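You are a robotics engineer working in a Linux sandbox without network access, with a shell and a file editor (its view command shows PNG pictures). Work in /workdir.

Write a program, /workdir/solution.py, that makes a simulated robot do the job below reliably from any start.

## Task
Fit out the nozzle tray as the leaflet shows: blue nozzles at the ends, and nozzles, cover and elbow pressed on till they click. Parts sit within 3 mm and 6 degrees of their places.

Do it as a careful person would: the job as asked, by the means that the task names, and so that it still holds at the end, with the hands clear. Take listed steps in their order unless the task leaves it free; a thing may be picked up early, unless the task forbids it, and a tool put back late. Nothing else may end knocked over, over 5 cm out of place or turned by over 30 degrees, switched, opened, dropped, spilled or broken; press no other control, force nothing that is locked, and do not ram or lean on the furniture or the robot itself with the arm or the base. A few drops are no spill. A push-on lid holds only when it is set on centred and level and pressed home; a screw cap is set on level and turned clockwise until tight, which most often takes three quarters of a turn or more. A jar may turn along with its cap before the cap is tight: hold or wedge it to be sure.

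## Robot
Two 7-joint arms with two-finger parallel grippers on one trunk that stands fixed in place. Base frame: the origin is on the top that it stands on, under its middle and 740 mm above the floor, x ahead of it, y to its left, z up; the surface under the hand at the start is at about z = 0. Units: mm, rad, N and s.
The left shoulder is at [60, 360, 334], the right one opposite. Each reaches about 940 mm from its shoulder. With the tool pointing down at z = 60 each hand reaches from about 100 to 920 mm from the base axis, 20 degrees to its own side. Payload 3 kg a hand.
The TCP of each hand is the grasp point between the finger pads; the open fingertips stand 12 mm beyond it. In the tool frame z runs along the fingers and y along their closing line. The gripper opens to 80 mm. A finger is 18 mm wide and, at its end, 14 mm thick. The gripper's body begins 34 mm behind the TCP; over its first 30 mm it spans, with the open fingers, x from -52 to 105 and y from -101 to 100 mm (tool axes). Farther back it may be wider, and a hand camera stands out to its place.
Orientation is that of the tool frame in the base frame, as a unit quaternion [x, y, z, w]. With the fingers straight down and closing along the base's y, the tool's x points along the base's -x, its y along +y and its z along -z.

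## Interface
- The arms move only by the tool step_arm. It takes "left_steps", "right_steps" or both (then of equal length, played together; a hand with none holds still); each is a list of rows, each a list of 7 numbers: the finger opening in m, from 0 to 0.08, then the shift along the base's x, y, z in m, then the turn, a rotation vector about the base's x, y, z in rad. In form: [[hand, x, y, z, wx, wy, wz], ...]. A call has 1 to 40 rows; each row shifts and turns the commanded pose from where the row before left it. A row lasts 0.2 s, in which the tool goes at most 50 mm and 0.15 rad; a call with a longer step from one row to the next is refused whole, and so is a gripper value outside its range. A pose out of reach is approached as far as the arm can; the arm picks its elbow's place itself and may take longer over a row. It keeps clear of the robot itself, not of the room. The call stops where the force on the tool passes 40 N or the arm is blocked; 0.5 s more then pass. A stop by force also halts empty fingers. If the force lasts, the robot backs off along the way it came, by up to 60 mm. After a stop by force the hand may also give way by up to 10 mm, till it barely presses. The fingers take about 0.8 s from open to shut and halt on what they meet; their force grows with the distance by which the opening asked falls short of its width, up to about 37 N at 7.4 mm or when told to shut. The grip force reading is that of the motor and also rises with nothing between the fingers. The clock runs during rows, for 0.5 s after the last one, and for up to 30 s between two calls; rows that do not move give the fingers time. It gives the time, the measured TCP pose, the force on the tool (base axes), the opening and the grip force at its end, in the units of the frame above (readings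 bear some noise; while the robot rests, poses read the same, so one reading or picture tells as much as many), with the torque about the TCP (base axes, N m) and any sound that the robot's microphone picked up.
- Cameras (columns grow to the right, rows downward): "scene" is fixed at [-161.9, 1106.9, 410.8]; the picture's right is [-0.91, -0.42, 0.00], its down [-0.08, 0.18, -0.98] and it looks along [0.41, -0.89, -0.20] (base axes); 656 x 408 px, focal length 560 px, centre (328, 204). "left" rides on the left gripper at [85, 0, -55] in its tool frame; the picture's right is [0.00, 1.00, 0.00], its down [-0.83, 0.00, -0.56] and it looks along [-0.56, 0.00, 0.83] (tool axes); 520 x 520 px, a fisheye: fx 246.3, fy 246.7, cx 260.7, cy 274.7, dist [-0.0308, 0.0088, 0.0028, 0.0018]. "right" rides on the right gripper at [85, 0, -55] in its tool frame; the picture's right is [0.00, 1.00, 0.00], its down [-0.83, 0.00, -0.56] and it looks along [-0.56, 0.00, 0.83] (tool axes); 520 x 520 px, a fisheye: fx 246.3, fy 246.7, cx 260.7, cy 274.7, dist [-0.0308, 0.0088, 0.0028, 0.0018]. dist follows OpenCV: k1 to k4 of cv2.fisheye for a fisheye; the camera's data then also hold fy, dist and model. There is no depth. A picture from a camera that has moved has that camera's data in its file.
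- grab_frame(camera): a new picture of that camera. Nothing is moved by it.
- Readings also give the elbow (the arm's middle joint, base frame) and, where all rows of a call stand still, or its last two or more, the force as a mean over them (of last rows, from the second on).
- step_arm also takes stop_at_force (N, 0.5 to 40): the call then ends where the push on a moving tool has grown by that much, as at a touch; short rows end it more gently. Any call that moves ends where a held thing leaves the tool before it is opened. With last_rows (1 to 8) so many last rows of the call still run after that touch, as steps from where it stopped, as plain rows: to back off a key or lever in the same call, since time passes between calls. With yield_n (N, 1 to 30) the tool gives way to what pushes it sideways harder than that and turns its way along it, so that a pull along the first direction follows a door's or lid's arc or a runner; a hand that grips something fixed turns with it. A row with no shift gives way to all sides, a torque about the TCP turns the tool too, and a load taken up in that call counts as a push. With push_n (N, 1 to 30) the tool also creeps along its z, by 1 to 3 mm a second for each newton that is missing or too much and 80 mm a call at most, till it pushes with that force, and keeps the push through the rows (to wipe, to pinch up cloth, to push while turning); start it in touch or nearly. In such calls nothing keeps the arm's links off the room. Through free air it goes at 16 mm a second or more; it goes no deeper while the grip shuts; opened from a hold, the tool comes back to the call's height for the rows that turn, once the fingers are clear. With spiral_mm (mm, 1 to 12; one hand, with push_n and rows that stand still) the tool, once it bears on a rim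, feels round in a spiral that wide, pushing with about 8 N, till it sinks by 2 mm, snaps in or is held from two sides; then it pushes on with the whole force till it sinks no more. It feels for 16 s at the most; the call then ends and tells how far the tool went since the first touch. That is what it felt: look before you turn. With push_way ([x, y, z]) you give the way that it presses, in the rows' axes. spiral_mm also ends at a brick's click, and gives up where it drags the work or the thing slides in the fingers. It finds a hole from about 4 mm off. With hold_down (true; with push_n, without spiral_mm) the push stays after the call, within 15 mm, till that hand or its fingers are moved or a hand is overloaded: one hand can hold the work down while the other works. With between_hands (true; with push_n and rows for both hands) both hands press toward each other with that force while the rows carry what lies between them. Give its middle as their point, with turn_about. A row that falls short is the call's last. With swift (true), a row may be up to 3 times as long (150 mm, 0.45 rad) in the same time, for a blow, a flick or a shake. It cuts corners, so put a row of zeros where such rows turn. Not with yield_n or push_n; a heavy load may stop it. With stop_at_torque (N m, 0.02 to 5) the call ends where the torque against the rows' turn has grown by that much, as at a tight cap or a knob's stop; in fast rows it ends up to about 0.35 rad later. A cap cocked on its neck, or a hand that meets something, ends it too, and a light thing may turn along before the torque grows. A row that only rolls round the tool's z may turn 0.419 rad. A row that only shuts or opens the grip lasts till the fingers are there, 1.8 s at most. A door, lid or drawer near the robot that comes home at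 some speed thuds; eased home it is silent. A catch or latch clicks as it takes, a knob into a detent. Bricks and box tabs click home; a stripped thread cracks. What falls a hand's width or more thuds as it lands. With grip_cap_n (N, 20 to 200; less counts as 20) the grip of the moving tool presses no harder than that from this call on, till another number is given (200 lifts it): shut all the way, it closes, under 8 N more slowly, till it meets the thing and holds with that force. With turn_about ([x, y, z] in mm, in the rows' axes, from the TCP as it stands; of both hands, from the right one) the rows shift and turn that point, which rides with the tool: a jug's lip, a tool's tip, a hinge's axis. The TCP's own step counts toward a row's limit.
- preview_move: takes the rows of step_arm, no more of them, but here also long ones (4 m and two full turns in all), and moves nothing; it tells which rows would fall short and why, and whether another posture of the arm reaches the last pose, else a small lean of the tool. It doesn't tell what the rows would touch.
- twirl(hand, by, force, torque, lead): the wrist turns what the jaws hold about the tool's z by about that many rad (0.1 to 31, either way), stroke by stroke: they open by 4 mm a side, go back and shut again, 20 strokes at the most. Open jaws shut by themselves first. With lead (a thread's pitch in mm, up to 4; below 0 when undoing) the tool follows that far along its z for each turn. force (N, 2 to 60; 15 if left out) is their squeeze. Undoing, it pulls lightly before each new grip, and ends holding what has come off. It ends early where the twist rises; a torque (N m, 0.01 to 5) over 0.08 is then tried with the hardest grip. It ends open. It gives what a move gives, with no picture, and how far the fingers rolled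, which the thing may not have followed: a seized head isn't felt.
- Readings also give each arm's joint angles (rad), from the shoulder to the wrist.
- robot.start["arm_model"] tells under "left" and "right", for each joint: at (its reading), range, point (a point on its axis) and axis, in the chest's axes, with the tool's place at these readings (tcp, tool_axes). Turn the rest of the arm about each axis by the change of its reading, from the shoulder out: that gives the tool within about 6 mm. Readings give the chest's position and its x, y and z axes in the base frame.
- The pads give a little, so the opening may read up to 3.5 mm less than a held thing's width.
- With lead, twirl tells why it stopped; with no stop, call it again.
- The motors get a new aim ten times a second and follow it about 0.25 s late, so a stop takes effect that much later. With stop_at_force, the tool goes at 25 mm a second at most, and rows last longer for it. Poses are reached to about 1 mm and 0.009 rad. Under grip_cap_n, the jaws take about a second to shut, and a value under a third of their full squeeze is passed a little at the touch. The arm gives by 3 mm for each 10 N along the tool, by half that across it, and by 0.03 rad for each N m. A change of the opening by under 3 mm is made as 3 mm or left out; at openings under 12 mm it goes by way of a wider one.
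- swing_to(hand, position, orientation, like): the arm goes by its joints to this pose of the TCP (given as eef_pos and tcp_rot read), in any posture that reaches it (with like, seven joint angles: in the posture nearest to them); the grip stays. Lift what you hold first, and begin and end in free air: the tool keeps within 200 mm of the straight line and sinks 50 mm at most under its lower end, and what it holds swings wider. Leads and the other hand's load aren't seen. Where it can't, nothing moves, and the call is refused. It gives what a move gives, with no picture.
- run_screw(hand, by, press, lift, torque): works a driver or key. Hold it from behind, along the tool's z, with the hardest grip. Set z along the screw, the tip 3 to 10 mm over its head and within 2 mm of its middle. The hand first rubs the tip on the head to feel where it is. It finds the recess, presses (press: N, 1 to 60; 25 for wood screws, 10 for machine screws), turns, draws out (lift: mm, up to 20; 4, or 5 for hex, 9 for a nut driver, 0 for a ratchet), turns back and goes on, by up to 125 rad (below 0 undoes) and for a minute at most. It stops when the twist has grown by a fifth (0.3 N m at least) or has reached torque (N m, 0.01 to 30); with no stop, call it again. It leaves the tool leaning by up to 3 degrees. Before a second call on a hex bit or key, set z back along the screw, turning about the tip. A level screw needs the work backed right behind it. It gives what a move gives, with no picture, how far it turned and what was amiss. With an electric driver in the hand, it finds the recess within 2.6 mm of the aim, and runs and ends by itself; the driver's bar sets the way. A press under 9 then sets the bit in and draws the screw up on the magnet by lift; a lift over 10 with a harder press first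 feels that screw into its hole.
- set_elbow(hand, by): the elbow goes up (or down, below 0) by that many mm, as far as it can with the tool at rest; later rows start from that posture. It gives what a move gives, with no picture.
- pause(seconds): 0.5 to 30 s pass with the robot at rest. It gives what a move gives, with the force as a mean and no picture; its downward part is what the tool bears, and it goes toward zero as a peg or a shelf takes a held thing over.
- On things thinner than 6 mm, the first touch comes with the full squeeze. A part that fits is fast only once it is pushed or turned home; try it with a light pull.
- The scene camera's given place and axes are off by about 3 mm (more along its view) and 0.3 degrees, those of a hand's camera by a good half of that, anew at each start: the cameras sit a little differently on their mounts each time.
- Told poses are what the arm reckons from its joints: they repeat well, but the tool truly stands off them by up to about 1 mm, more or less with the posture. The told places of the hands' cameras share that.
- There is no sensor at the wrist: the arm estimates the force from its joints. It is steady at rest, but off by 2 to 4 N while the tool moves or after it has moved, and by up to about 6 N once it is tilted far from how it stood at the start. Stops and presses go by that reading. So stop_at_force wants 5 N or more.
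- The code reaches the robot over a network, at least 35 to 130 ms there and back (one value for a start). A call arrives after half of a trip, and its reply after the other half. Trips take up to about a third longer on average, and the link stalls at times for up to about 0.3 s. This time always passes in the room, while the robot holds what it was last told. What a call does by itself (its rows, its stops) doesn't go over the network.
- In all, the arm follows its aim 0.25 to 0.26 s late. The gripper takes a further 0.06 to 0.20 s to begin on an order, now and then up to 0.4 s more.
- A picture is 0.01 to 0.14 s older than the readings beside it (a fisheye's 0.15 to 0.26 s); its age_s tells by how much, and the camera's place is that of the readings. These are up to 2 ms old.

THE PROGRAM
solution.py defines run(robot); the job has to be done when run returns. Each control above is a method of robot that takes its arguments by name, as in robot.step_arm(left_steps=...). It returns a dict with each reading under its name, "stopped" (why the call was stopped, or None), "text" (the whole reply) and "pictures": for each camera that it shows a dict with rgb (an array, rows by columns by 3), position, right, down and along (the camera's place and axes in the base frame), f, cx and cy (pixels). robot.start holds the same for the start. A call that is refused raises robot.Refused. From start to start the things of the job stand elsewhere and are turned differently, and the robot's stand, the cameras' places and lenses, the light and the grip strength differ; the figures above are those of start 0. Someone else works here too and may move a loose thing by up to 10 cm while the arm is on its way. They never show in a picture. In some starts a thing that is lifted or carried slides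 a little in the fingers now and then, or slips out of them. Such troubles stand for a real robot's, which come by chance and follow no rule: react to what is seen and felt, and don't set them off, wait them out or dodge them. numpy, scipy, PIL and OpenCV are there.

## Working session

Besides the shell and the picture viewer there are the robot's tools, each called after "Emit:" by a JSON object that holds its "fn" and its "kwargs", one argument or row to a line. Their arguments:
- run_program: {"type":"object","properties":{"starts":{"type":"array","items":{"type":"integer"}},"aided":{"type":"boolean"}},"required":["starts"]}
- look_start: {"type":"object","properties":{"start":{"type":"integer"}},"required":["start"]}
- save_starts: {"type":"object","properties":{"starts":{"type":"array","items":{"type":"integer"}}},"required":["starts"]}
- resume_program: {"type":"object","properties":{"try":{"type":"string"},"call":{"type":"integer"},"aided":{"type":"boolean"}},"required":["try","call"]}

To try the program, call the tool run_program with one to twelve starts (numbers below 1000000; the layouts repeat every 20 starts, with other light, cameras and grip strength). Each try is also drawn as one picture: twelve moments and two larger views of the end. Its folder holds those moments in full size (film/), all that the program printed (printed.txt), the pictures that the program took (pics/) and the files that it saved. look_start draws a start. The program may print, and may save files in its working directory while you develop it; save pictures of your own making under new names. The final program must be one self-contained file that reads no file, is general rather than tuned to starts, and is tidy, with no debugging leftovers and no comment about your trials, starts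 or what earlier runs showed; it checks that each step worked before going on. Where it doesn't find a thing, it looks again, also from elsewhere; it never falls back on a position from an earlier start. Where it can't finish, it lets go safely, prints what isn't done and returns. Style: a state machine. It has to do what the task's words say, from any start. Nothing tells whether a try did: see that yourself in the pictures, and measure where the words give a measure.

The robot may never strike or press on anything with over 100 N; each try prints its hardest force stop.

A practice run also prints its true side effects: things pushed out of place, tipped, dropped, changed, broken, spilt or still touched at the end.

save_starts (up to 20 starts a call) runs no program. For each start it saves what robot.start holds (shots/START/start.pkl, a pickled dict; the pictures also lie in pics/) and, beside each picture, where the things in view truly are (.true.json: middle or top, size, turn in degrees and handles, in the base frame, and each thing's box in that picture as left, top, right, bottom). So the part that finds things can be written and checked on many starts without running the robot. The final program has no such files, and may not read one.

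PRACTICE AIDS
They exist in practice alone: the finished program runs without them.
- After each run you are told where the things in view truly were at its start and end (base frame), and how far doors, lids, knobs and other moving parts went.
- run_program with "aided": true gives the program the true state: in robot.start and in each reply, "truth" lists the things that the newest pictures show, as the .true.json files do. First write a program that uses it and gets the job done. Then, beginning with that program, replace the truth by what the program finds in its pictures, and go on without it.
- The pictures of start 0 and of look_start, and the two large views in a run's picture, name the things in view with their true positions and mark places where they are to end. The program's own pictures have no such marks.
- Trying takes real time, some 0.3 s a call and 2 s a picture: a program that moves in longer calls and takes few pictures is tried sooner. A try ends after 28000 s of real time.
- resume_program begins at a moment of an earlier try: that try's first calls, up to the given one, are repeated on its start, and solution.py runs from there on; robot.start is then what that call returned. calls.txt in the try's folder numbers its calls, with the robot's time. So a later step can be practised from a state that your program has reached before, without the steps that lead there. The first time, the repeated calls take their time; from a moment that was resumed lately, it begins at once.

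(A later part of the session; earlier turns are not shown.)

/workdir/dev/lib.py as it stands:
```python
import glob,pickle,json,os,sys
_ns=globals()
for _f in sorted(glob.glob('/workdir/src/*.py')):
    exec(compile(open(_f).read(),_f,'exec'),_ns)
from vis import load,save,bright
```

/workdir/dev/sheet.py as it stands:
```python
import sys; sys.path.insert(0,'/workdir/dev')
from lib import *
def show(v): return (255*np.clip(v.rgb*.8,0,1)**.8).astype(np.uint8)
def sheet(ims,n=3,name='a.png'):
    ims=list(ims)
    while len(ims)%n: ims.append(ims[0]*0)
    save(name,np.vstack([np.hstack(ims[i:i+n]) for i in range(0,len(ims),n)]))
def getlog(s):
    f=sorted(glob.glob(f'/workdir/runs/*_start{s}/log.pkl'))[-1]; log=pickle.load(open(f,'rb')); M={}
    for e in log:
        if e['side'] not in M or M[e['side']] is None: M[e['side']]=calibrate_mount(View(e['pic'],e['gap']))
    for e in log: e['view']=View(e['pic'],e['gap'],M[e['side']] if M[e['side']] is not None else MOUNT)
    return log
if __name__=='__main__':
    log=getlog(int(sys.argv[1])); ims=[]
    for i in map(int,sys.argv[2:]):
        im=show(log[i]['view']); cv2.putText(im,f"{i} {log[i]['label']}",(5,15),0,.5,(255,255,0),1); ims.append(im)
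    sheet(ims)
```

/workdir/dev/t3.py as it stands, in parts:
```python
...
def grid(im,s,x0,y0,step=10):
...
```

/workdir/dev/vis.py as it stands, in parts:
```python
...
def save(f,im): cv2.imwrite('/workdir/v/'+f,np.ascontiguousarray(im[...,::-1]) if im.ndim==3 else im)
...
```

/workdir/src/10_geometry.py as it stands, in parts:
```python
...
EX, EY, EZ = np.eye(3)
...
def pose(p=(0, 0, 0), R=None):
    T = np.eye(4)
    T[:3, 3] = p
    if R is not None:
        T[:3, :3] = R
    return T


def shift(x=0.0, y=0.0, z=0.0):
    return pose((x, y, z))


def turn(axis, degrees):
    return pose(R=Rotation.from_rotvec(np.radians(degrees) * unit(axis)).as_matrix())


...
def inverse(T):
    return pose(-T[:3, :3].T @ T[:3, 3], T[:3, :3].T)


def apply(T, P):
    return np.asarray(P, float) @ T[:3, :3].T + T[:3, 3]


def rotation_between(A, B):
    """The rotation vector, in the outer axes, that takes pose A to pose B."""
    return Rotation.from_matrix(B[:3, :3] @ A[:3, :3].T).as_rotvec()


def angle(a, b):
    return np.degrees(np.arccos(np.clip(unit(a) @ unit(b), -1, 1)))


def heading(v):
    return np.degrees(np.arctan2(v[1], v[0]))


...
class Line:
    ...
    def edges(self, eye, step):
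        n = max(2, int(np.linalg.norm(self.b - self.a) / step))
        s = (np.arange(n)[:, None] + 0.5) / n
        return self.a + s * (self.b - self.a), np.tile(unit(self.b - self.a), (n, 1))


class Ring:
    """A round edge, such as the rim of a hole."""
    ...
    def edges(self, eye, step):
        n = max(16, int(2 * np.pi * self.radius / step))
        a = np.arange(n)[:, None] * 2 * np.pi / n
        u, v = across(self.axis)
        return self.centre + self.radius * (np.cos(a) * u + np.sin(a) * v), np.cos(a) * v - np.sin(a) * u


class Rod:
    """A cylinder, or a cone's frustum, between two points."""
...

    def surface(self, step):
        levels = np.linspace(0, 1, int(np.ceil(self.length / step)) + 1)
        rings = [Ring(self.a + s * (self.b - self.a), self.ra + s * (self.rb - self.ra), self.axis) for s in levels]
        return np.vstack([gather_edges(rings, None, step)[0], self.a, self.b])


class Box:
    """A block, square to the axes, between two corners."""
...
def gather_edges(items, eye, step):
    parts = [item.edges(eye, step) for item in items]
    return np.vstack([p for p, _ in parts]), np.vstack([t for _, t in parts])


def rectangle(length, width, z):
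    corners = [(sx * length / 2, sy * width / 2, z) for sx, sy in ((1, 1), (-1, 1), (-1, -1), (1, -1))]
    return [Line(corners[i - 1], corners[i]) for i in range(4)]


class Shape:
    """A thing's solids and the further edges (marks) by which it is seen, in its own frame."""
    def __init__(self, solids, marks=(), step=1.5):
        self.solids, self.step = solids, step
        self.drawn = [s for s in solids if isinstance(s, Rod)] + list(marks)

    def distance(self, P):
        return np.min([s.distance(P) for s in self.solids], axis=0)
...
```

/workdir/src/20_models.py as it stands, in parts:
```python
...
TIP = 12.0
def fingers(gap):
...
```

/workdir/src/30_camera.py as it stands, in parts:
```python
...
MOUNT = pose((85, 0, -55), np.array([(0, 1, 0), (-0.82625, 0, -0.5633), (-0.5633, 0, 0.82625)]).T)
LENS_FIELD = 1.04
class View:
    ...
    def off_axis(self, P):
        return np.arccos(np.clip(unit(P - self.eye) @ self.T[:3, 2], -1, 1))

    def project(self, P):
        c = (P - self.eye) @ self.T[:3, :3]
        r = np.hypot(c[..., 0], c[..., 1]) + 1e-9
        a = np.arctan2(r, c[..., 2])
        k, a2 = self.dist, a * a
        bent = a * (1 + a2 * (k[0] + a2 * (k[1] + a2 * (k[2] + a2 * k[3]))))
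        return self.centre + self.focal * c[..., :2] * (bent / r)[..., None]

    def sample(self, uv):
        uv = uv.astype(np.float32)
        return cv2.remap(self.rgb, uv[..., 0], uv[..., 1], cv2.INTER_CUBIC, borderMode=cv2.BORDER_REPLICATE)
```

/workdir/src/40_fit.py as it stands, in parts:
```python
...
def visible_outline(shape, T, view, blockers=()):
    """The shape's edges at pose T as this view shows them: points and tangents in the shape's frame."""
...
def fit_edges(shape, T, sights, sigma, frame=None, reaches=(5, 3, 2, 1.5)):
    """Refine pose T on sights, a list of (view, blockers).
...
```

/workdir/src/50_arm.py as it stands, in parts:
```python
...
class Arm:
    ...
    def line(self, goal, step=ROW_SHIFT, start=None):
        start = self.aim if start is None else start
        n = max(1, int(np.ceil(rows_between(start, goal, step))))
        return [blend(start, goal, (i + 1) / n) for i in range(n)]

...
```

```bash
cd /workdir; cat > dev/col.py <<'E'
from sheet import *
import matplotlib; matplotlib.use('Agg'); import matplotlib.pyplot as plt
S={}
for s in (21,27,22,23,28,33,36,29):
    log=getlog(s)
    for e in log:
        v=e['view']; T={t['name']:t for t in e['truth']}
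        def add(n,P):
            P=np.array(P,float).reshape(-1,3); P=P[v.off_axis(P)<.95]
            if not len(P): return
            uv=v.project(P); uv=uv[uv[:,1]<325]
            if len(uv): S.setdefault(n,[]).append(v.sample(uv[None])[0])
        rng=np.random.default_rng(0)
        for t in e['truth']:
            c=np.array(t['centre']); n=t['name']
            if 'drip' in n and t['tilt']>45: add(n,c+rng.normal(0,2,(12,3)))
            elif 'cone' in n: add(n,c+rng.normal(0,4,(12,3)))
            elif 'elbow' in n: add(n,c+rng.normal(0,3,(12,3)))
            elif 'cover' in n: add(n,np.c_[c[0]+rng.uniform(-15,15,20),c[1]+rng.uniform(30,130,20)*rng.choice([-1,1],20),np.full(20,22)])
            elif 'liner' in n: add(n,np.c_[c[0]+rng.uniform(9,22,20)*rng.choice([-1,1],20),c[1]+rng.uniform(30,130,20)*rng.choice([-1,1],20),np.full(20,24)])
            elif 'board' in n:
                add('wood',np.c_[rng.uniform(290,400,30),c[1]+rng.uniform(-370,370,30),np.full(30,12)])
                add('table',np.c_[rng.uniform(200,600,20),c[1]+rng.uniform(400,550,20)*rng.choice([-1,1],20),np.full(20,0)])
                add('rack',np.c_[340+rng.uniform(7,11,10)*rng.choice([-1,1],10),c[1]+200+rng.uniform(-130,130,10),np.full(10,25)])
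                add('tray',np.c_[250+rng.uniform(-25,25,10),c[1]+rng.uniform(-140,140,10),np.full(10,45)])
fig,ax=plt.subplots(1,2,figsize=(16,8))
cols={'wood':'tan','table':'teal','rack':'brown','tray':'k','tray cover':'lime','tray liner':'purple','white drip nozzle':'magenta','blue drip nozzle':'b','splash cone':'r','feed elbow':'y'}
for n,c in cols.items():
    a=np.maximum(np.vstack(S[n]),0)+.02; l=np.log(a); u=l[:,0]-l[:,1]; w=l[:,1]-l[:,2]; b=l.mean(1)
    ax[0].plot(u,w,'.',c=c,ms=2,label=n); ax[1].plot(u+w,b,'.',c=c,ms=2)
    print(n,[np.percentile(x,[10,50,90]).round(2) for x in (u,w,b)])
ax[0].legend(); ax[0].grid(); ax[1].grid(); plt.tight_layout(); plt.savefig('/workdir/v/a.png',dpi=90)
E
cd dev; python col.py
```

```text
Traceback (most recent call last):
  File "/workdir/dev/col.py", line 2, in <module>
    import matplotlib; matplotlib.use('Agg'); import matplotlib.pyplot as plt
    ^^^^^^^^^^^^^^^^^
ModuleNotFoundError: No module named 'matplotlib'
```

View /workdir/v/a.png

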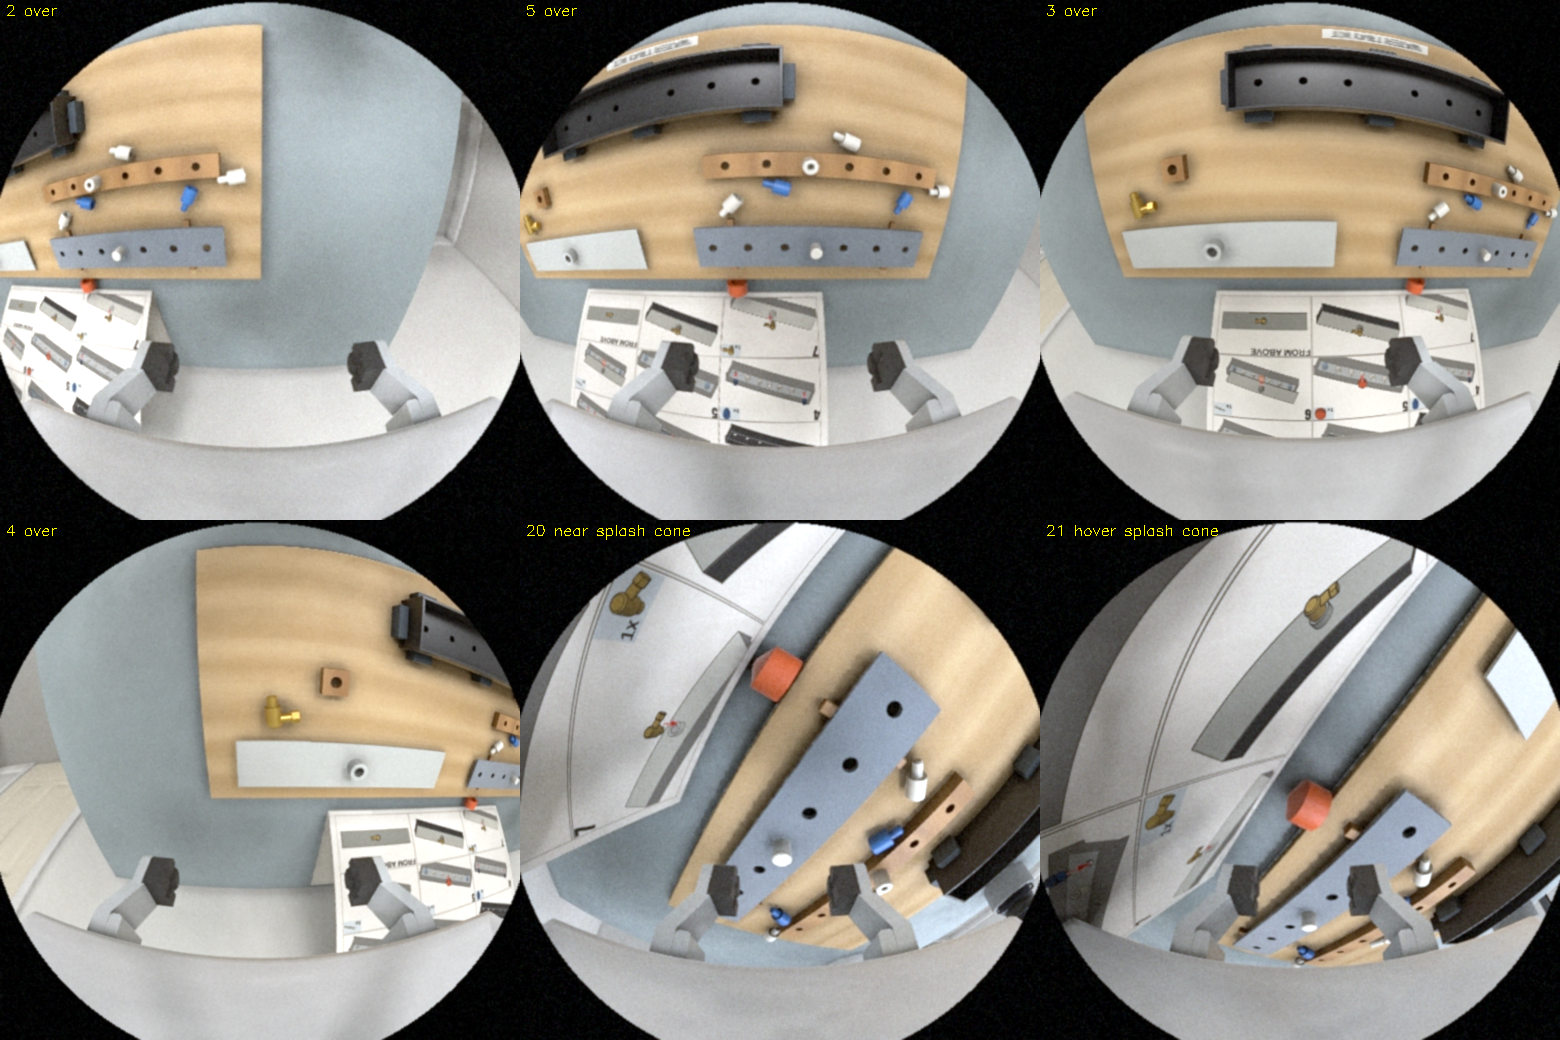

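```bash
cd /workdir/dev; python - <<'E'
s=open('col.py').read()
s=s.replace("import matplotlib; matplotlib.use('Agg'); import matplotlib.pyplot as plt\n","")
s=s[:s.index("fig,ax")]+'''
cols={'wood':(210,180,140),'table':(0,128,128),'rack':(140,60,20),'tray':(0,0,0),'tray cover':(0,220,0),'tray liner':(130,0,200),'white drip nozzle':(255,0,255),'blue drip nozzle':(0,0,255),'splash cone':(255,0,0),'feed elbow':(200,200,0)}
im=np.full((600,1200,3),255,np.uint8)
for g in np.arange(-2,2,.25):
    c=(150,)*3 if g==0 else (225,)*3
    cv2.line(im,(int(300+g*250),0),(int(300+g*250),600),c); cv2.line(im,(0,int(400-g*250)),(600,int(400-g*250)),c)
    cv2.line(im,(int(900+g*200),0),(int(900+g*200),600),c) if abs(g)<1.5 else 0; cv2.line(im,(600,int(120-g*200)),(1200,int(120-g*200)),c)
for n,c in cols.items():
    a=np.maximum(np.vstack(S[n]),0)+.02; l=np.log(a); u=l[:,0]-l[:,1]; w=l[:,1]-l[:,2]; b=l.mean(1)
    for x,y in zip(300+u*250,400-w*250): cv2.circle(im,(int(x),int(y)),0,c,-1)
    for x,y in zip(900+(u+w)*200,120-b*200): cv2.circle(im,(int(x),int(y)),0,c,-1)
    print(n,[np.percentile(x,[10,50,90]).round(2) for x in (u,w,b)])
save('a.png',im)
'''
open('col.py','w').write(s)
E
python col.py
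```

```text
wood [array([0.13, 0.18, 0.27]), array([0.25, 0.31, 0.4 ]), array([-0.7 , -0.25, -0.03])]
table [array([-0.12, -0.09, -0.07]), array([-0.06, -0.02, -0.  ]), array([-0.5 , -0.25, -0.03])]
rack [array([0.19, 0.26, 0.29]), array([0.24, 0.37, 0.42]), array([-0.59, -0.34, -0.12])]
tray [array([-0.08, -0.02,  0.02]), array([-0.06, -0.02,  0.05]), array([-2.75, -1.12, -0.57])]
tray cover [array([-0.05, -0.03, -0.01]), array([-0.01,  0.01,  0.03]), array([-0.15, -0.01,  0.13])]
tray liner [array([-0.11, -0.08, -0.06]), array([-0.12, -0.08, -0.06]), array([-0.52, -0.34, -0.15])]
white drip nozzle [array([-0.02,  0.  ,  0.03]), array([-0.  ,  0.03,  0.06]), array([-0.28,  0.19,  0.41])]
blue drip nozzle [array([-0.66, -0.55, -0.36]), array([-0.57, -0.51, -0.43]), array([-0.93, -0.47, -0.16])]
splash cone [array([0.64, 0.77, 0.84]), array([0.23, 0.41, 0.53]), array([-0.77, -0.48, -0.23])]
feed elbow [array([0.16, 0.21, 0.31]), array([0.31, 0.72, 1.  ]), array([-1.17, -0.78, -0.43])]
```

View /workdir/v/a.png

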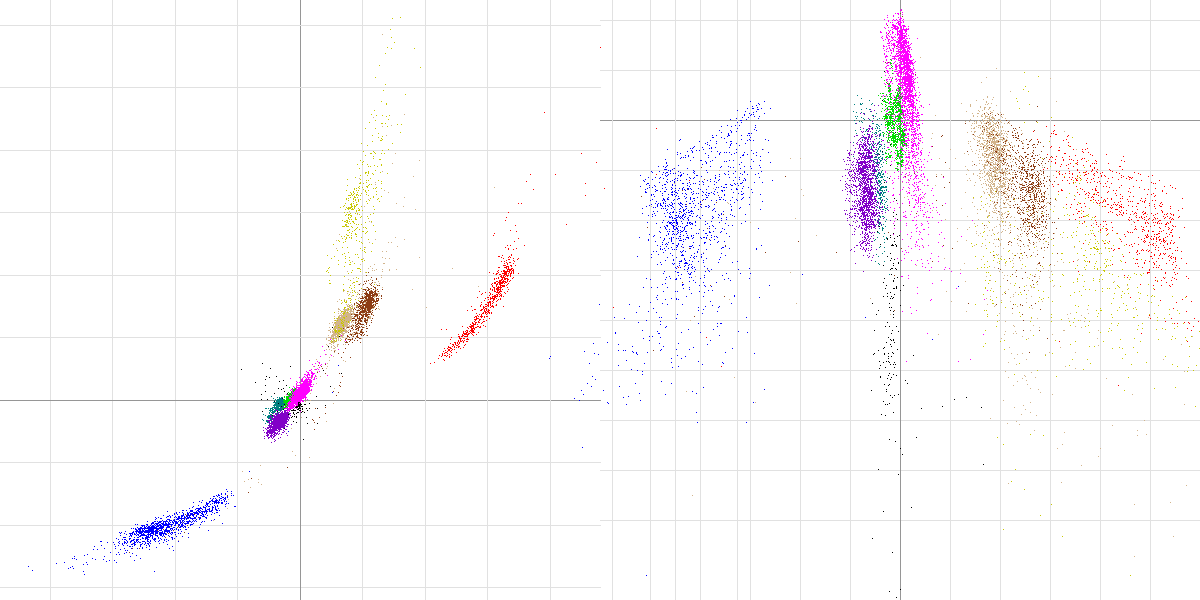

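```bash
cd /workdir; cat > dev/cls.py <<'E'
from sheet import *
MATERIALS = {
    "wood": ((0.50, -0.12, -0.28), (0.11, 0.04, 0.30)),
    "rack": ((0.66, -0.10, -0.45), (0.13, 0.05, 0.35)),
    "table": ((-0.11, -0.07, -0.27), (0.05, 0.03, 0.20)),
    "liner": ((-0.17, 0.0, -0.38), (0.05, 0.03, 0.22)),
    "cover": ((-0.03, -0.04, -0.02), (0.045, 0.03, 0.14)),
    "white": ((0.06, -0.03, 0.10), (0.09, 0.035, 0.30)),
    "dark": ((-0.03, 0.0, -1.6), (0.20, 0.12, 0.45)),
    "blue": ((-1.0, -0.04, -0.5), (0.25, 0.12, 0.45)),
    "red": ((1.15, 0.34, -0.5), (0.25, 0.10, 0.40)),
    "brass": ((0.95, -0.52, -0.7), (0.25, 0.18, 0.45)),
}
def materials(rgb):
    r,g,b=np.moveaxis(np.log(np.maximum(rgb,0)+.02),-1,0)
    f=np.stack([r-b,r+b-2*g,(r+g+b)/3],-1)
    L={}
    for n,(m,s) in MATERIALS.items():
        d=(((f-np.float32(m))/np.float32(s))**2).sum(-1)
        L[n]=(1+d/6)**-4.5/np.float32(np.prod(s))
    tot=sum(L.values())
    return {n:l/tot for n,l in L.items()}
cols={'wood':(210,180,140),'table':(0,128,128),'rack':(140,60,20),'dark':(0,0,0),'cover':(0,220,0),'liner':(130,0,200),'white':(255,255,255),'blue':(0,0,255),'red':(255,0,0),'brass':(255,255,0)}
def cmap(v):
    P=materials(cv2.GaussianBlur(v.rgb,(0,0),.7)); return sum(P[n][...,None]*np.array(c) for n,c in cols.items()).astype(np.uint8)
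if __name__=='__main__':
    ims=[]
    for a in sys.argv[1:]:
        s,i=map(int,a.split(':')); v=getlog(s)[i]['view']; ims.append(cmap(v)[:400])
    sheet(ims)
E
cd dev; python cls.py 27:2 28:2 28:6 22:5 23:3 33:3 36:4 29:5 21:20
```

```text
(no output)
```

View /workdir/v/a.png

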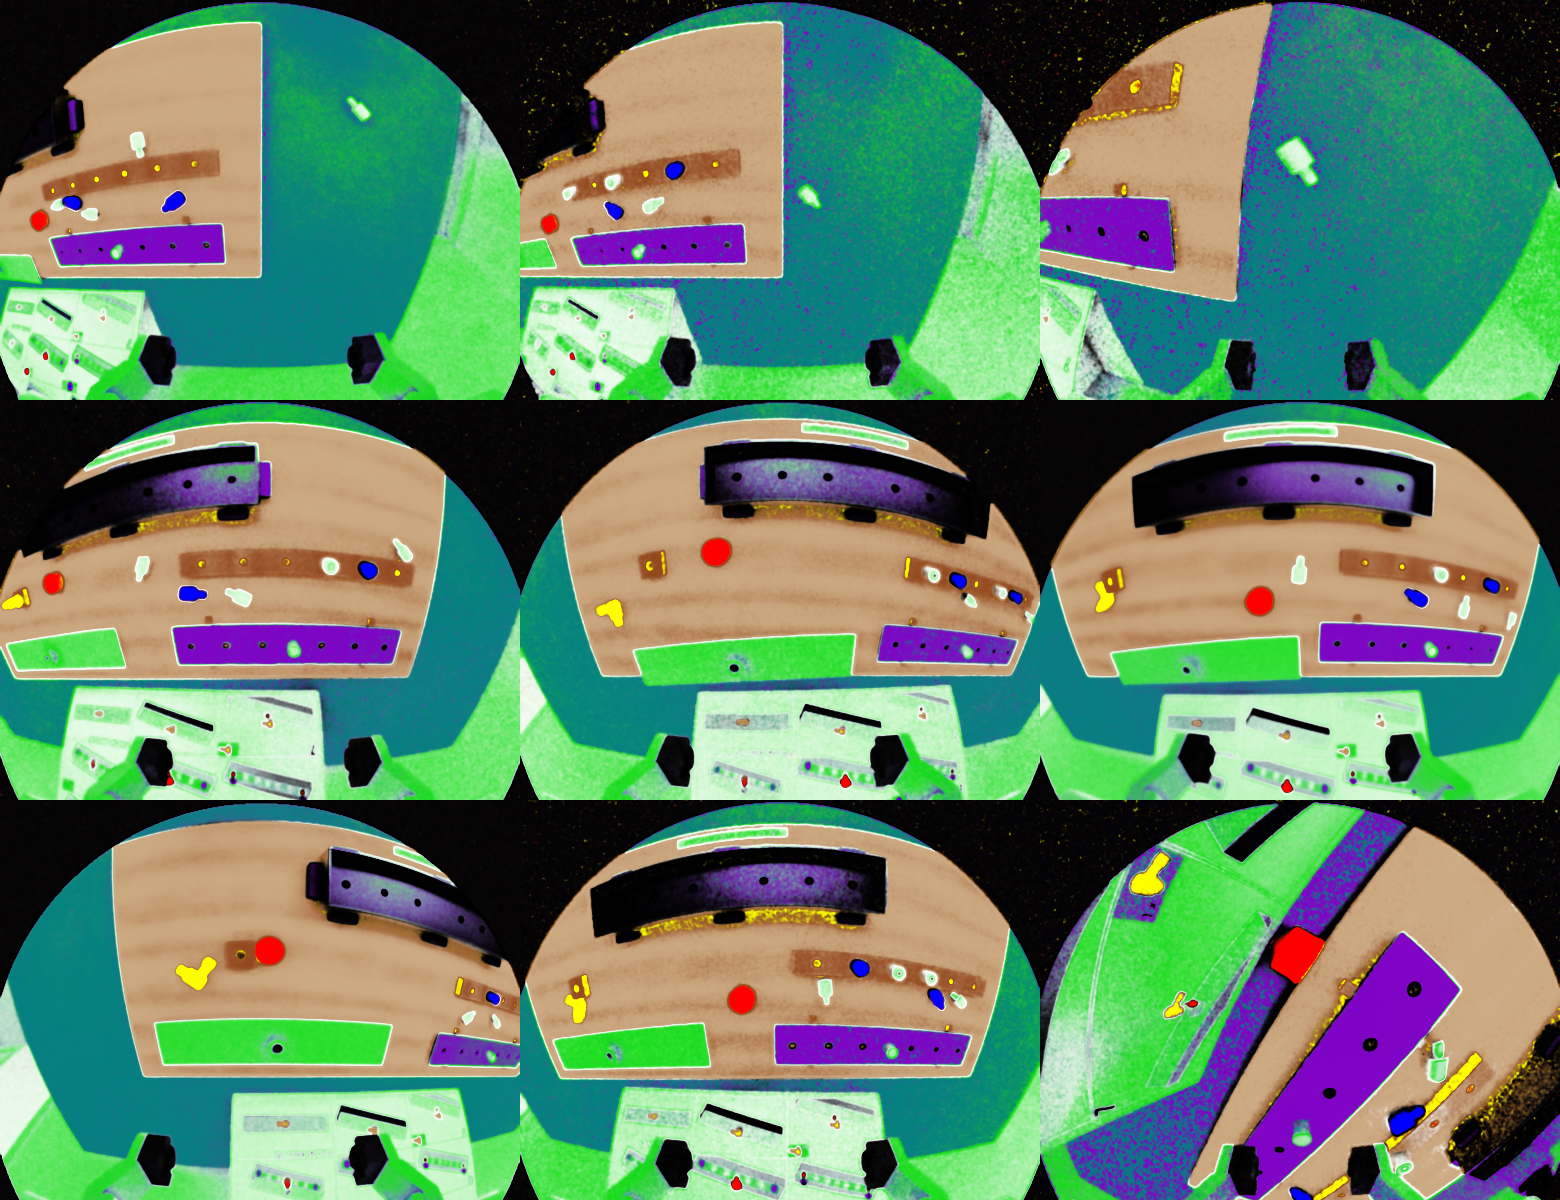

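```bash
cd /workdir; cat > src/25_kit.py <<'E'

# ---------------------------------------------------------------- the kit
# The kit's frame lies on the table under the tray's middle; x runs along the tray to the robot's right.

HOLES = (-124, -80, -36, 36, 80, 124)
BOARD_TOP, TRAY_FLOOR, LINER_TOP, RIM, COVER_TOP, BOSS_TOP = 12, 30, 34, 58, 62, 77

TRAY = Shape([Box((-150, -31, BOARD_TOP), (150, 31, TRAY_FLOOR))]
             + [Box((-150, s * 28, TRAY_FLOOR), (150, s * 31, RIM)) for s in (1, -1)]
             + [Box((s * 147, -31, TRAY_FLOOR), (s * 150, 31, RIM)) for s in (1, -1)],
             rectangle(300, 62, RIM) + rectangle(294, 56, RIM), step=4)
TRAY_HOLES = [Ring((x, 0, TRAY_FLOOR), 4.1) for x in HOLES]
BOARD = Box((-380, -75, -5), (380, 245, BOARD_TOP))
RACK, STAND = Box((-335, 77, 0), (-65, 103, 25)), Box((225, 70, 0), (255, 100, 25))
RAILS = [Box((x - 3, 155, 0), (x + 3, 225, 20)) for x in (-288, -92)]
CLAMPS = ([Box((x - 16, s * 31, 0), (x + 16, s * 44, 32)) for x in (-125, 0, 125) for s in (1, -1)]
          + [Box((s * 150, -21, 0), (s * 163, 21, 32)) for s in (1, -1)])
SOCKETS = [(-310 + 44 * i, 90) for i in range(6)] + [(240, 85)] + [(x, 0) for x in HOLES]

LEAFLET_WIDTH, LEAFLET_HEIGHT, LEAFLET_LEAN = 420, 297, 27
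LEAFLET = Shape([Box((-LEAFLET_WIDTH / 2, 0, 0), (LEAFLET_WIDTH / 2, 120, LEAFLET_HEIGHT))])

# Each part has its origin on its axis, in the face by which it bears on its seat or, for the plates, in the top face.
NOZZLE = Shape([Rod((0, 0, 0), (0, 0, 18), 8), Rod((0, 0, -12), (0, 0, 0), 4)], [Ring((0, 0, 18), 2.9)], step=1)
CONE = Shape([Rod((0, 0, 0), (0, 0, 16), 14), Rod((0, 0, 16), (0, 0, 22), 14, 0.5)], [Ring((0, 0, 0), 7.3)])
ELBOW = Shape([Rod((0, 0, 0), (0, 0, 24), 9), Rod((0, 0, -12), (0, 0, 0), 6), Rod((0, 0, 16), (20, 0, 16), 5.4),
               Rod((20, 0, 16), (29, 0, 16), 6.7)], step=1)
LINER = Shape([Box((-146, -27, -4), (146, 27, 0)), Rod((0, 0, 0), (0, 0, 16), 6.8)],
              rectangle(292, 54, 0) + [Ring((x, 0, 0), 5) for x in HOLES], step=3)
COVER = Shape([Box((-150, -31, -4), (150, 31, 0)), Box((-146, -27.5, -10), (146, 27.5, -4)),
               Rod((0, 0, 0), (0, 0, 15), 12)], rectangle(300, 62, 0) + [Ring((0, 0, 15), 6.3)], step=3)


class Kind:
    """A sort of thing: its shape, the materials it looks like, and the ways it can rest on level ground.

    A rest is a pose with the thing's middle over the origin, and the turns about the vertical worth trying.
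    """

    def __init__(self, name, shape, paint, width, rests, count=1):
        self.name, self.shape, self.paint, self.width, self.rests, self.count = name, shape, paint, width, rests, count
        self.plate = width > 50
        self.points = shape.surface(5 if self.plate else 2.5)


def lying(height, middle, roll=0):
    return shift(z=height) @ turn(EY, 90) @ turn(EZ, 90 + roll) @ shift(*np.negative(middle))


ROUND, HALF_ROUND = range(0, 360, 15), range(0, 180, 3)
NOZZLE_RESTS = [(lying(8, (0, 0, 6)), ROUND), (shift(), [0]), (shift(z=18) @ turn(EX, 180), [0])]
WHITE_NOZZLE = Kind("white nozzle", NOZZLE, {"white": 1, "cover": 0.7}, 16, NOZZLE_RESTS, count=4)
BLUE_NOZZLE = Kind("blue nozzle", NOZZLE, {"blue": 1}, 16, NOZZLE_RESTS, count=2)
SPLASH_CONE = Kind("cone", CONE, {"red": 1}, 28, [(shift(), [0]), (lying(14, (0, 0, 9)), ROUND)])
FEED_ELBOW = Kind("elbow", ELBOW, {"brass": 1}, 18, [(lying(9, (5, 0, 11), 5), ROUND), (shift(), ROUND),
                                                     (lying(9, (5, 0, 11), 175), ROUND)])
TRAY_LINER = Kind("liner", LINER, {"liner": 1}, 54, [(shift(z=12), HALF_ROUND), (shift(z=4), HALF_ROUND)])
TRAY_COVER = Kind("cover", COVER, {"cover": 1, "white": 0.5}, 62, [(shift(z=10), HALF_ROUND)])
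EMPTY_TRAY = Kind("tray", Shape(TRAY.solids, TRAY.drawn + TRAY_HOLES, 4), {"dark": 1, "liner": 0.6, "table": 0.3}, 62,
                  [(shift(), HALF_ROUND)])
PARTS = (TRAY_LINER, TRAY_COVER, SPLASH_CONE, FEED_ELBOW, BLUE_NOZZLE, WHITE_NOZZLE)
E
cat > src/45_find.py <<'E'

# ---------------------------------------------------------------- finding things by colour and silhouette

# Mean and spread of each material in log(r / b), log(r b / g g) and log brightness, after white balance.
MATERIALS = {
    "wood": ((0.50, -0.12, -0.28), (0.11, 0.04, 0.30)),
    "rack": ((0.66, -0.10, -0.45), (0.13, 0.05, 0.35)),
    "shade": ((0.80, -0.18, -1.30), (0.25, 0.10, 0.40)),
    "table": ((-0.11, -0.07, -0.27), (0.05, 0.03, 0.20)),
    "liner": ((-0.17, 0.0, -0.38), (0.05, 0.03, 0.22)),
    "cover": ((-0.03, -0.04, -0.02), (0.045, 0.03, 0.14)),
    "white": ((0.06, -0.03, 0.10), (0.09, 0.035, 0.30)),
    "dark": ((-0.03, 0.0, -1.6), (0.20, 0.12, 0.45)),
    "blue": ((-1.0, -0.04, -0.5), (0.25, 0.12, 0.45)),
    "red": ((1.15, 0.34, -0.5), (0.25, 0.10, 0.40)),
    "brass": ((0.95, -0.55, -0.7), (0.25, 0.18, 0.45)),
}
PLAN_HEIGHT = 20.0


def material_shares(rgb):
    r, g, b = np.moveaxis(np.log(np.maximum(rgb, 0) + 0.02), -1, 0)
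    feature = np.stack([r - b, r + b - 2 * g, (r + g + b) / 3], -1)
    odds = {name: (1 + (((feature - np.float32(mean)) / np.float32(spread)) ** 2).sum(-1) / 6) ** -4.5
            / np.float32(np.prod(spread)) for name, (mean, spread) in MATERIALS.items()}
    total = sum(odds.values())
    return {name: value / total for name, value in odds.items()}


def disc(size):
    return cv2.getStructuringElement(cv2.MORPH_ELLIPSE, (int(size) | 1,) * 2)


class Plan:
    """A view thrown on a level plane, a pixel a millimetre, with the share of each material in each pixel."""

    def __init__(self, view):
        self.view = view
        half = int(min(1.6 * (view.eye[2] - PLAN_HEIGHT), 440))
        self.corner = view.eye[:2] - half
        x, y = np.meshgrid(*[np.arange(2 * half, dtype=np.float32)] * 2)
        self.points = np.stack([x + self.corner[0], y + self.corner[1], np.full_like(x, PLAN_HEIGHT)], -1)
        self.valid = view.shows(self.points)
        self.rgb = cv2.GaussianBlur(view.sample(view.project(self.points)), (0, 0), 0.6)
        self.shares = material_shares(self.rgb)

    def pixels(self, P):
        eye = self.view.eye
        scale = (eye[2] - PLAN_HEIGHT) / np.maximum(eye[2] - P[..., 2:], 5)
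        return eye[:2] + (P[..., :2] - eye[:2]) * scale - self.corner

    def point(self, pixel, z):
        eye = self.view.eye
        return np.r_[eye[:2] + (pixel + self.corner - eye[:2]) * (eye[2] - z) / (eye[2] - PLAN_HEIGHT), z]

    def silhouette(self, shape, T, origin=(0, 0), size=None, scale=1.0):
        mask = np.zeros(self.valid.shape if size is None else (size, size), np.uint8)
        for corners in shape.corners:
            hull = cv2.convexHull(((self.pixels(apply(T, corners)) - origin) * scale * 16).astype(np.int32))
            cv2.fillConvexPoly(mask, hull, 255, cv2.LINE_AA, 4)
        return mask > 180

    def likeness(self, kind):
        """How much each pixel looks like the kind; for small things, beyond what its wider surroundings do."""
        like = sum(weight * self.shares[name] for name, weight in kind.paint.items())
        if not kind.plate:
            wide = cv2.morphologyEx(cv2.blur(like, (3, 3)), cv2.MORPH_OPEN, np.ones((2 * kind.width + 3,) * 2))
            like = np.maximum(like - wide, 0) / np.maximum(1 - wide, 0.25)
        return like * self.valid

    def match(self, kind, like, pixel, search, poses):
        """Slide the silhouettes of the poses about the pixel; gives (overlap, pose) for each, the best first."""
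        scale, radius = (0.4, 210) if kind.plate else (1.0, 45)
        size, wide = int(2 * radius * scale), int(2 * (radius + search) * scale)
        warp = np.c_[np.eye(2), radius + search - pixel] * scale
        window = cv2.warpAffine(cv2.blur(like, (int(1 / scale) | 1,) * 2), warp, (wide, wide))
        scored = []
        for T in poses:
            inside = self.silhouette(kind.shape, T, pixel - radius, size, scale).astype(np.float32)
            band = cv2.dilate(inside, disc(11)) - cv2.dilate(inside, disc(3))
            overlap = (cv2.matchTemplate(window, inside, cv2.TM_CCORR)
                       / (cv2.matchTemplate(window, band, cv2.TM_CCORR) + inside.sum() + 1))
            _, best, _, at = cv2.minMaxLoc(overlap)
            moved = self.point(self.pixels(T[:3, 3]) + np.array(at) / scale - search, T[2, 3])
            scored.append((best, pose(moved, T[:3, :3])))
        return sorted(scored, key=lambda item: -item[0])


class Thing:
    """A thing of some kind at a pose, with the view in which it was last found."""

    def __init__(self, kind, T, view=None, score=1.0):
        self.kind, self.T, self.view, self.score = kind, T, view, score

    @property
    def middle(self):
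        return apply(self.T, self.kind.points.mean(0))

    @property
    def upright(self):
        return angle(self.T[:3, 2], EZ) < 35


def find_things(plan, kind, poses_at, taken, blockers):
    """The things of a kind that a plan shows outside the taken pixels; poses_at(pixel) tells how they could rest."""
    like = plan.likeness(kind) * ~taken
    sigma = (4, 4, 6, 3, 3, 3) if kind.plate else (2, 2, 1, 2, 2, 8)
    found = []
    solid = cv2.morphologyEx((cv2.blur(like, (3, 3)) > 0.35).astype(np.uint8), cv2.MORPH_OPEN, disc(0.35 * kind.width))
    count, labels, boxes, centres = cv2.connectedComponentsWithStats(solid)
    for label in 1 + np.argsort(-boxes[1:, 4])[:4 if kind.plate else 14]:
        blob = labels == label
        while (like * blob).sum() > (5000 if kind.plate else 0.3 * kind.width ** 2):
            search = int(np.clip(boxes[label, 2:4].max() / 2, 10, 120 if kind.plate else 25))
            matches = plan.match(kind, like, centres[label], search, poses_at(centres[label]))
            things = []
            for overlap, T in distinct(matches, 1 if kind.plate else 3):
                fit = fit_edges(kind.shape, T, [(plan.view, blockers)], sigma)
                things.append(Thing(kind, fit.T, plan.view, (overlap + fit.support) / 2))
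            best = max(things, key=lambda thing: thing.score, default=None)
            if best is None or best.score < 0.42:
                break
            found.append(best)
            like = like * ~cv2.dilate(plan.silhouette(kind.shape, best.T).astype(np.uint8), disc(5)).astype(bool)
    return sorted(found, key=lambda thing: -thing.score)


def distinct(matches, most):
    """The best matches that are good enough and differ in how they are turned."""
    kept = []
    for overlap, T in matches:
        if overlap > max(0.3, matches[0][0] - 0.15) and len(kept) < most:
            if all(np.linalg.norm(rotation_between(T, other)) > 0.6 for _, other in kept):
                kept.append((overlap, T))
    return kept


def find_leaflet(plans, kit):
    """The leaflet's foot: the line behind the board along which the table gives way to bright paper."""
    x, y = np.meshgrid(np.arange(-520, 521, 4.0), np.arange(BOARD.hi[1] + 4, BOARD.hi[1] + 160))
    P = apply(kit, np.stack([x, y, np.ones_like(x)], -1))
    total, seen = np.zeros(x.shape), np.zeros(x.shape)
    for view in (plan.view for plan in plans):
        near, far = (view.sample(view.project(P + k * kit[:3, 1]))[..., 0] for k in (-4, 4))
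        total += view.shows(P) * np.clip(np.log(np.abs(far) + 0.02) - np.log(np.abs(near) + 0.02), 0, 0.6)
        seen += view.shows(P)
    step, best = np.float32(total / np.maximum(seen, 1)), (0.12, None)
    for yaw in np.arange(-12, 12.1, 0.5):
        along = np.arange(-LEAFLET_WIDTH // 8, LEAFLET_WIDTH // 8 + 1)
        rise = np.round(4 * along * np.tan(np.radians(yaw))).astype(int)
        score = np.mean([np.roll(step, (-j, -i), (0, 1)) for i, j in zip(along, rise)], axis=0)
        at = np.unravel_index(score.argmax(), score.shape)
        best = max(best, (score[at], kit @ shift(x[at], y[at]) @ turn(EZ, yaw)), key=lambda item: item[0])
    return None if best[1] is None else best[1] @ turn(EX, -LEAFLET_LEAN)
E
cat > src/47_scene.py <<'E'

# ---------------------------------------------------------------- what stands where

class Scene:
    """The kit, the leaflet, the loose parts and those that are fitted."""

    def __init__(self):
        self.kit, self.leaflet, self.loose, self.fitted = None, None, [], []

    def find_kit(self, plans):
        def poses_at(plan):
            return lambda pixel: [pose(plan.point(pixel, 45) * (1, 1, 0)) @ turn(EZ, -yaw) for yaw in HALF_ROUND]

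        trays = [t for plan in plans for t in find_things(plan, EMPTY_TRAY, poses_at(plan), ~plan.valid, ())]
        if trays:
            T = max(trays, key=lambda thing: thing.score).T
            self.kit = pose(T[:3, 3] * (1, 1, 0)) @ turn(EZ, heading(T[:3, 0]))
            self.leaflet = find_leaflet(plans, self.kit)

    def grounds(self, without=None):
        """The level faces that a thing can rest on, as (box, pose)."""
        faces = [(box, self.kit) for box in (BOARD, RACK, STAND, TRAY.solids[0])]
        plates = [t for t in self.loose + self.fitted if t.kind.plate and t.kind is not without]
        return faces + [(t.kind.shape.solids[0], t.T) for t in plates]

    def ground(self, p, without=None):
        heights = [0.0]
        for box, T in self.grounds(without):
            q = apply(inverse(T), p)
            if np.all((box.lo < q)[:2] & (q < box.hi)[:2]):
                heights.append(apply(T, (q[0], q[1], box.hi[2]))[2])
        return max(heights)

    def resting_poses(self, plan, kind, pixel):
        """How a thing seen at the pixel could rest: on the lowest ground that this line of sight allows."""
        if kind.plate:
            p = plan.point(pixel, BOARD_TOP + 10) - 10 * EZ
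            return [pose(p) @ turn(EZ, yaw) @ rest for rest, yaws in kind.rests for yaw in yaws]
        poses = []
        for rest, yaws in kind.rests:
            height = apply(rest, kind.points.mean(0))[2]
            if apply(rest, kind.points)[:, 2].min() < -2:
                sockets = [apply(self.kit, (x, y, 0)) for x, y in SOCKETS]
                places = [p + self.ground(p) * EZ for p in sockets]
                places = [p for p in places if np.linalg.norm(plan.pixels(p + height * EZ) - pixel) < 14]
            else:
                level = 0.0
                while self.ground(plan.point(pixel, level + height)) > level + 1.5:
                    level += 1
                places = [plan.point(pixel, level + height) - height * EZ]
                places[0][2] = max(self.ground(places[0]), level - 2) if level else 0.0
            poses += [pose(p) @ turn(EZ, yaw) @ rest for p in places for yaw in yaws]
        return poses

    def blockers(self):
        """What can hide a loose part's edges."""
        return [(Shape(TRAY.solids + [RACK, STAND]), self.kit)]

    def taken(self, plan, kind):
        """The pixels that belong to something else than a loose thing of this kind."""
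        taken = ~plan.valid
        if self.leaflet is not None:
            eye, P = apply(inverse(self.leaflet), plan.view.eye), apply(inverse(self.leaflet), plan.points)
            crossing = eye[0] + (P[..., 0] - eye[0]) * eye[1] / np.minimum(eye[1] - P[..., 1], -1e-6)
            taken |= (P[..., 1] > -1) & (np.abs(crossing) < LEAFLET_WIDTH / 2 + 25)
        known = [(t.kind.shape, t.T) for t in self.fitted if kind.plate or not t.kind.plate]
        if kind.plate:
            known.append((TRAY, self.kit))
        else:
            known += [(Shape(t.kind.shape.solids[-1:]), t.T) for t in self.loose + self.fitted if t.kind.plate]
        for shape, T in known:
            taken |= cv2.dilate(plan.silhouette(shape, T).astype(np.uint8), disc(5)).astype(bool)
        return taken

    def update(self, plan, kinds=PARTS):
        """Take in a plan: forget the loose things that it shows to be gone, and note those that it shows."""
        def distance(thing):
            return np.linalg.norm(thing.view.eye - thing.middle)

        for kind in kinds:
            like = plan.likeness(kind)
            for old in [t for t in self.loose if t.kind is kind]:
                covered = plan.silhouette(kind.shape, old.T)
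                if plan.view.shows(apply(old.T, kind.points)).mean() > 0.9 and covered.any():
                    if like[covered].mean() < 0.2 and angle(plan.view.eye - old.middle, EZ) < 40:
                        self.loose.remove(old)
            found = find_things(plan, kind, lambda pixel: self.resting_poses(plan, kind, pixel),
                                self.taken(plan, kind), self.blockers())
            for new in found[:kind.count]:
                if plan.view.shows(apply(new.T, kind.points)).mean() < 0.9:
                    continue
                same = [t for t in self.loose if t.kind is kind and t.view is not plan.view
                        and (kind.count == 1 or np.linalg.norm(t.middle - new.middle) < 15)]
                if all(distance(new) < distance(t) or np.linalg.norm(t.middle - new.middle) > 15 for t in same):
                    self.loose = [t for t in self.loose if t not in same] + [new]
E
python - <<'E'
s=open('/workdir/src/10_geometry.py').read()
s=s.replace('''        self.drawn = [s for s in solids if isinstance(s, Rod)] + list(marks)
''','''        self.drawn = [s for s in solids if isinstance(s, Rod)] + list(marks)
        self.corners = [s.corners() for s in solids]
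''')
s=s.replace('''    def surface(self, step):
        levels =''','''    def corners(self):
        return gather_edges([Ring(self.a, self.ra, self.axis), Ring(self.b, self.rb, self.axis)], None, 100)[0]

    def surface(self, step):
        levels =''')
s=s.replace('''    def surface(self, step):
        ticks =''','''    def corners(self):
        return self.surface(1e6)

    def surface(self, step):
        ticks =''')
open('/workdir/src/10_geometry.py','w').write(s)
s=open('/workdir/src/30_camera.py').read()
s=s.replace('''    def project(self''','''    def shows(self, P):
        """Which points lie within the lens's field and well in front of the hand's own fingers."""
        ray = (P - self.eye) @ self.tool[:3, :3]
        eye = MOUNT[:3, 3]
        return (self.off_axis(P) < LENS_FIELD - 0.04) & (ray[..., 0] * (TIP - eye[2]) > ray[..., 2] * (12 - eye[0]))

    def project(self''')
open('/workdir/src/30_camera.py','w').write(s)
E
cat > dev/tfind.py <<'E'
from sheet import *
import time
NM={'tray liner':'liner','tray cover':'cover','splash cone':'cone','feed elbow':'elbow','blue drip nozzle':'blue nozzle','white drip nozzle':'white nozzle'}
def centre(t):
    P=t.kind.points; return apply(t.T,(P.min(0)+P.max(0))/2)
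def truths(log):
    seen=[]
    for e in log[:6]:
        for t in e['truth']:
            if not any(t['name']==s['name'] and np.linalg.norm(np.subtract(t['centre'],s['centre']))<8 for s in seen): seen.append(t)
    return seen
def draw(v,things,im=None):
    im=show(v) if im is None else im
    for t in things:
        P,_=visible_outline(t.kind.shape,t.T,v)
        for u in v.project(apply(t.T,P)): cv2.circle(im,tuple(int(round(a)) for a in u),0,(0,255,0),-1)
    return im
def report(sc,tr,tag,only=None):
    out=[]; used=set()
    for t in tr:
        if t['name'] in NM:
            c=[x for x in sc.loose if x.kind.name==NM[t['name']] and np.linalg.norm(centre(x)-t['centre'])<15]
            used|=set(map(id,c))
            if not c: out.append('MISS '+t['name']+str(t['centre'])); continue
            x=c[0]; e=centre(x)-t['centre']; tilt=angle(x.T[:3,2],EZ)
            bad=np.abs(e).max()>3 or abs(tilt-t['tilt'])>15
            out.append(f"{'BAD ' if bad else ''}{x.kind.name[:2]} {x.score:.2f}"+(f" {e.round(1)} tilt {tilt:.0f}" if bad else ''))
    for x in sc.loose:
        if id(x) not in used: out.append(f'FALSE {x.kind.name} {centre(x).round()} {x.score:.2f}')
    print(tag,'; '.join(out))
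if __name__=='__main__':
  for s in map(int,sys.argv[1:]):
    log=getlog(s); tr=truths(log); t0=time.time()
    plans=[Plan(e['view']) for e in log[2:6]]; t1=time.time(); sc=Scene(); sc.find_kit(plans); t2=time.time()
    for p in plans: sc.update(p)
    lf=[t for t in tr if 'leaflet' in t['name']][0]
    print(s,'kit',sc.kit[:2,3].round(1),round(heading(sc.kit[:3,0]),1),'leaflet',(sc.leaflet[:2,3]-lf['centre'][:2]).round(),round(heading(sc.leaflet[:3,0])-lf['yaw'],1),'time',round(t1-t0,1),round(t2-t1,1),round(time.time()-t2,1))
    report(sc,tr,'  survey')
    ims=[draw(e['view'],sc.loose)[:400] for e in log[2:6]]
    t0=time.time()
    for e in log[6:]:
        if 'near' in e['label']: sc.update(Plan(e['view']))
    report(sc,tr,f'  near {time.time()-t0:.0f}s')
  sheet(ims,2)
E
cd dev; python tfind.py 21 27
```

```text
21 kit [ 251.5 -108.5] -91.6 leaflet [-93.  -2.] -0.1 time 1.1 0.8 8.9
  survey li 0.87; co 0.67; wh 0.82; wh 0.73; bl 0.76; wh 0.86; wh 0.80; bl 0.87; MISS tray cover[440.0, -300.0, 25.0]; el 0.74; FALSE white nozzle [536.  89.   8.] 0.50; FALSE white nozzle [ 531. -127.    8.] 0.50; FALSE cover [ 440. -239.   24.] 0.58
  near 9s li 0.93; co 0.91; wh 0.78; wh 0.73; bl 0.83; wh 0.85; wh 0.82; bl 0.82; co 0.87; el 0.73; FALSE white nozzle [ 531. -127.    8.] 0.50; FALSE white nozzle [450.  79.  30.] 0.49; FALSE white nozzle [529.  52.   8.] 0.43; FALSE white nozzle [527.  31.   8.] 0.50; FALSE white nozzle [532. -78.   8.] 0.45; FALSE white nozzle [533.  79.   8.] 0.43
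27 kit [ 252.3 -108.3] -91.9 leaflet [-94.  -3.] 0.1 time 1.0 1.2 8.4
  survey li 0.87; BAD co 0.67 [-3.1  3.3  2.9] tilt 90; wh 0.67; wh 0.85; bl 0.71; wh 0.88; wh 0.72; bl 0.87; co 0.85; el 0.75; FALSE white nozzle [ 535. -159.    8.] 0.47; FALSE white nozzle [534.  34.   8.] 0.52
  near 7s li 0.92; co 0.93; wh 0.67; wh 0.83; bl 0.85; wh 0.83; wh 0.80; bl 0.89; co 0.85; el 0.74; FALSE white nozzle [ 535. -159.    8.] 0.47
```

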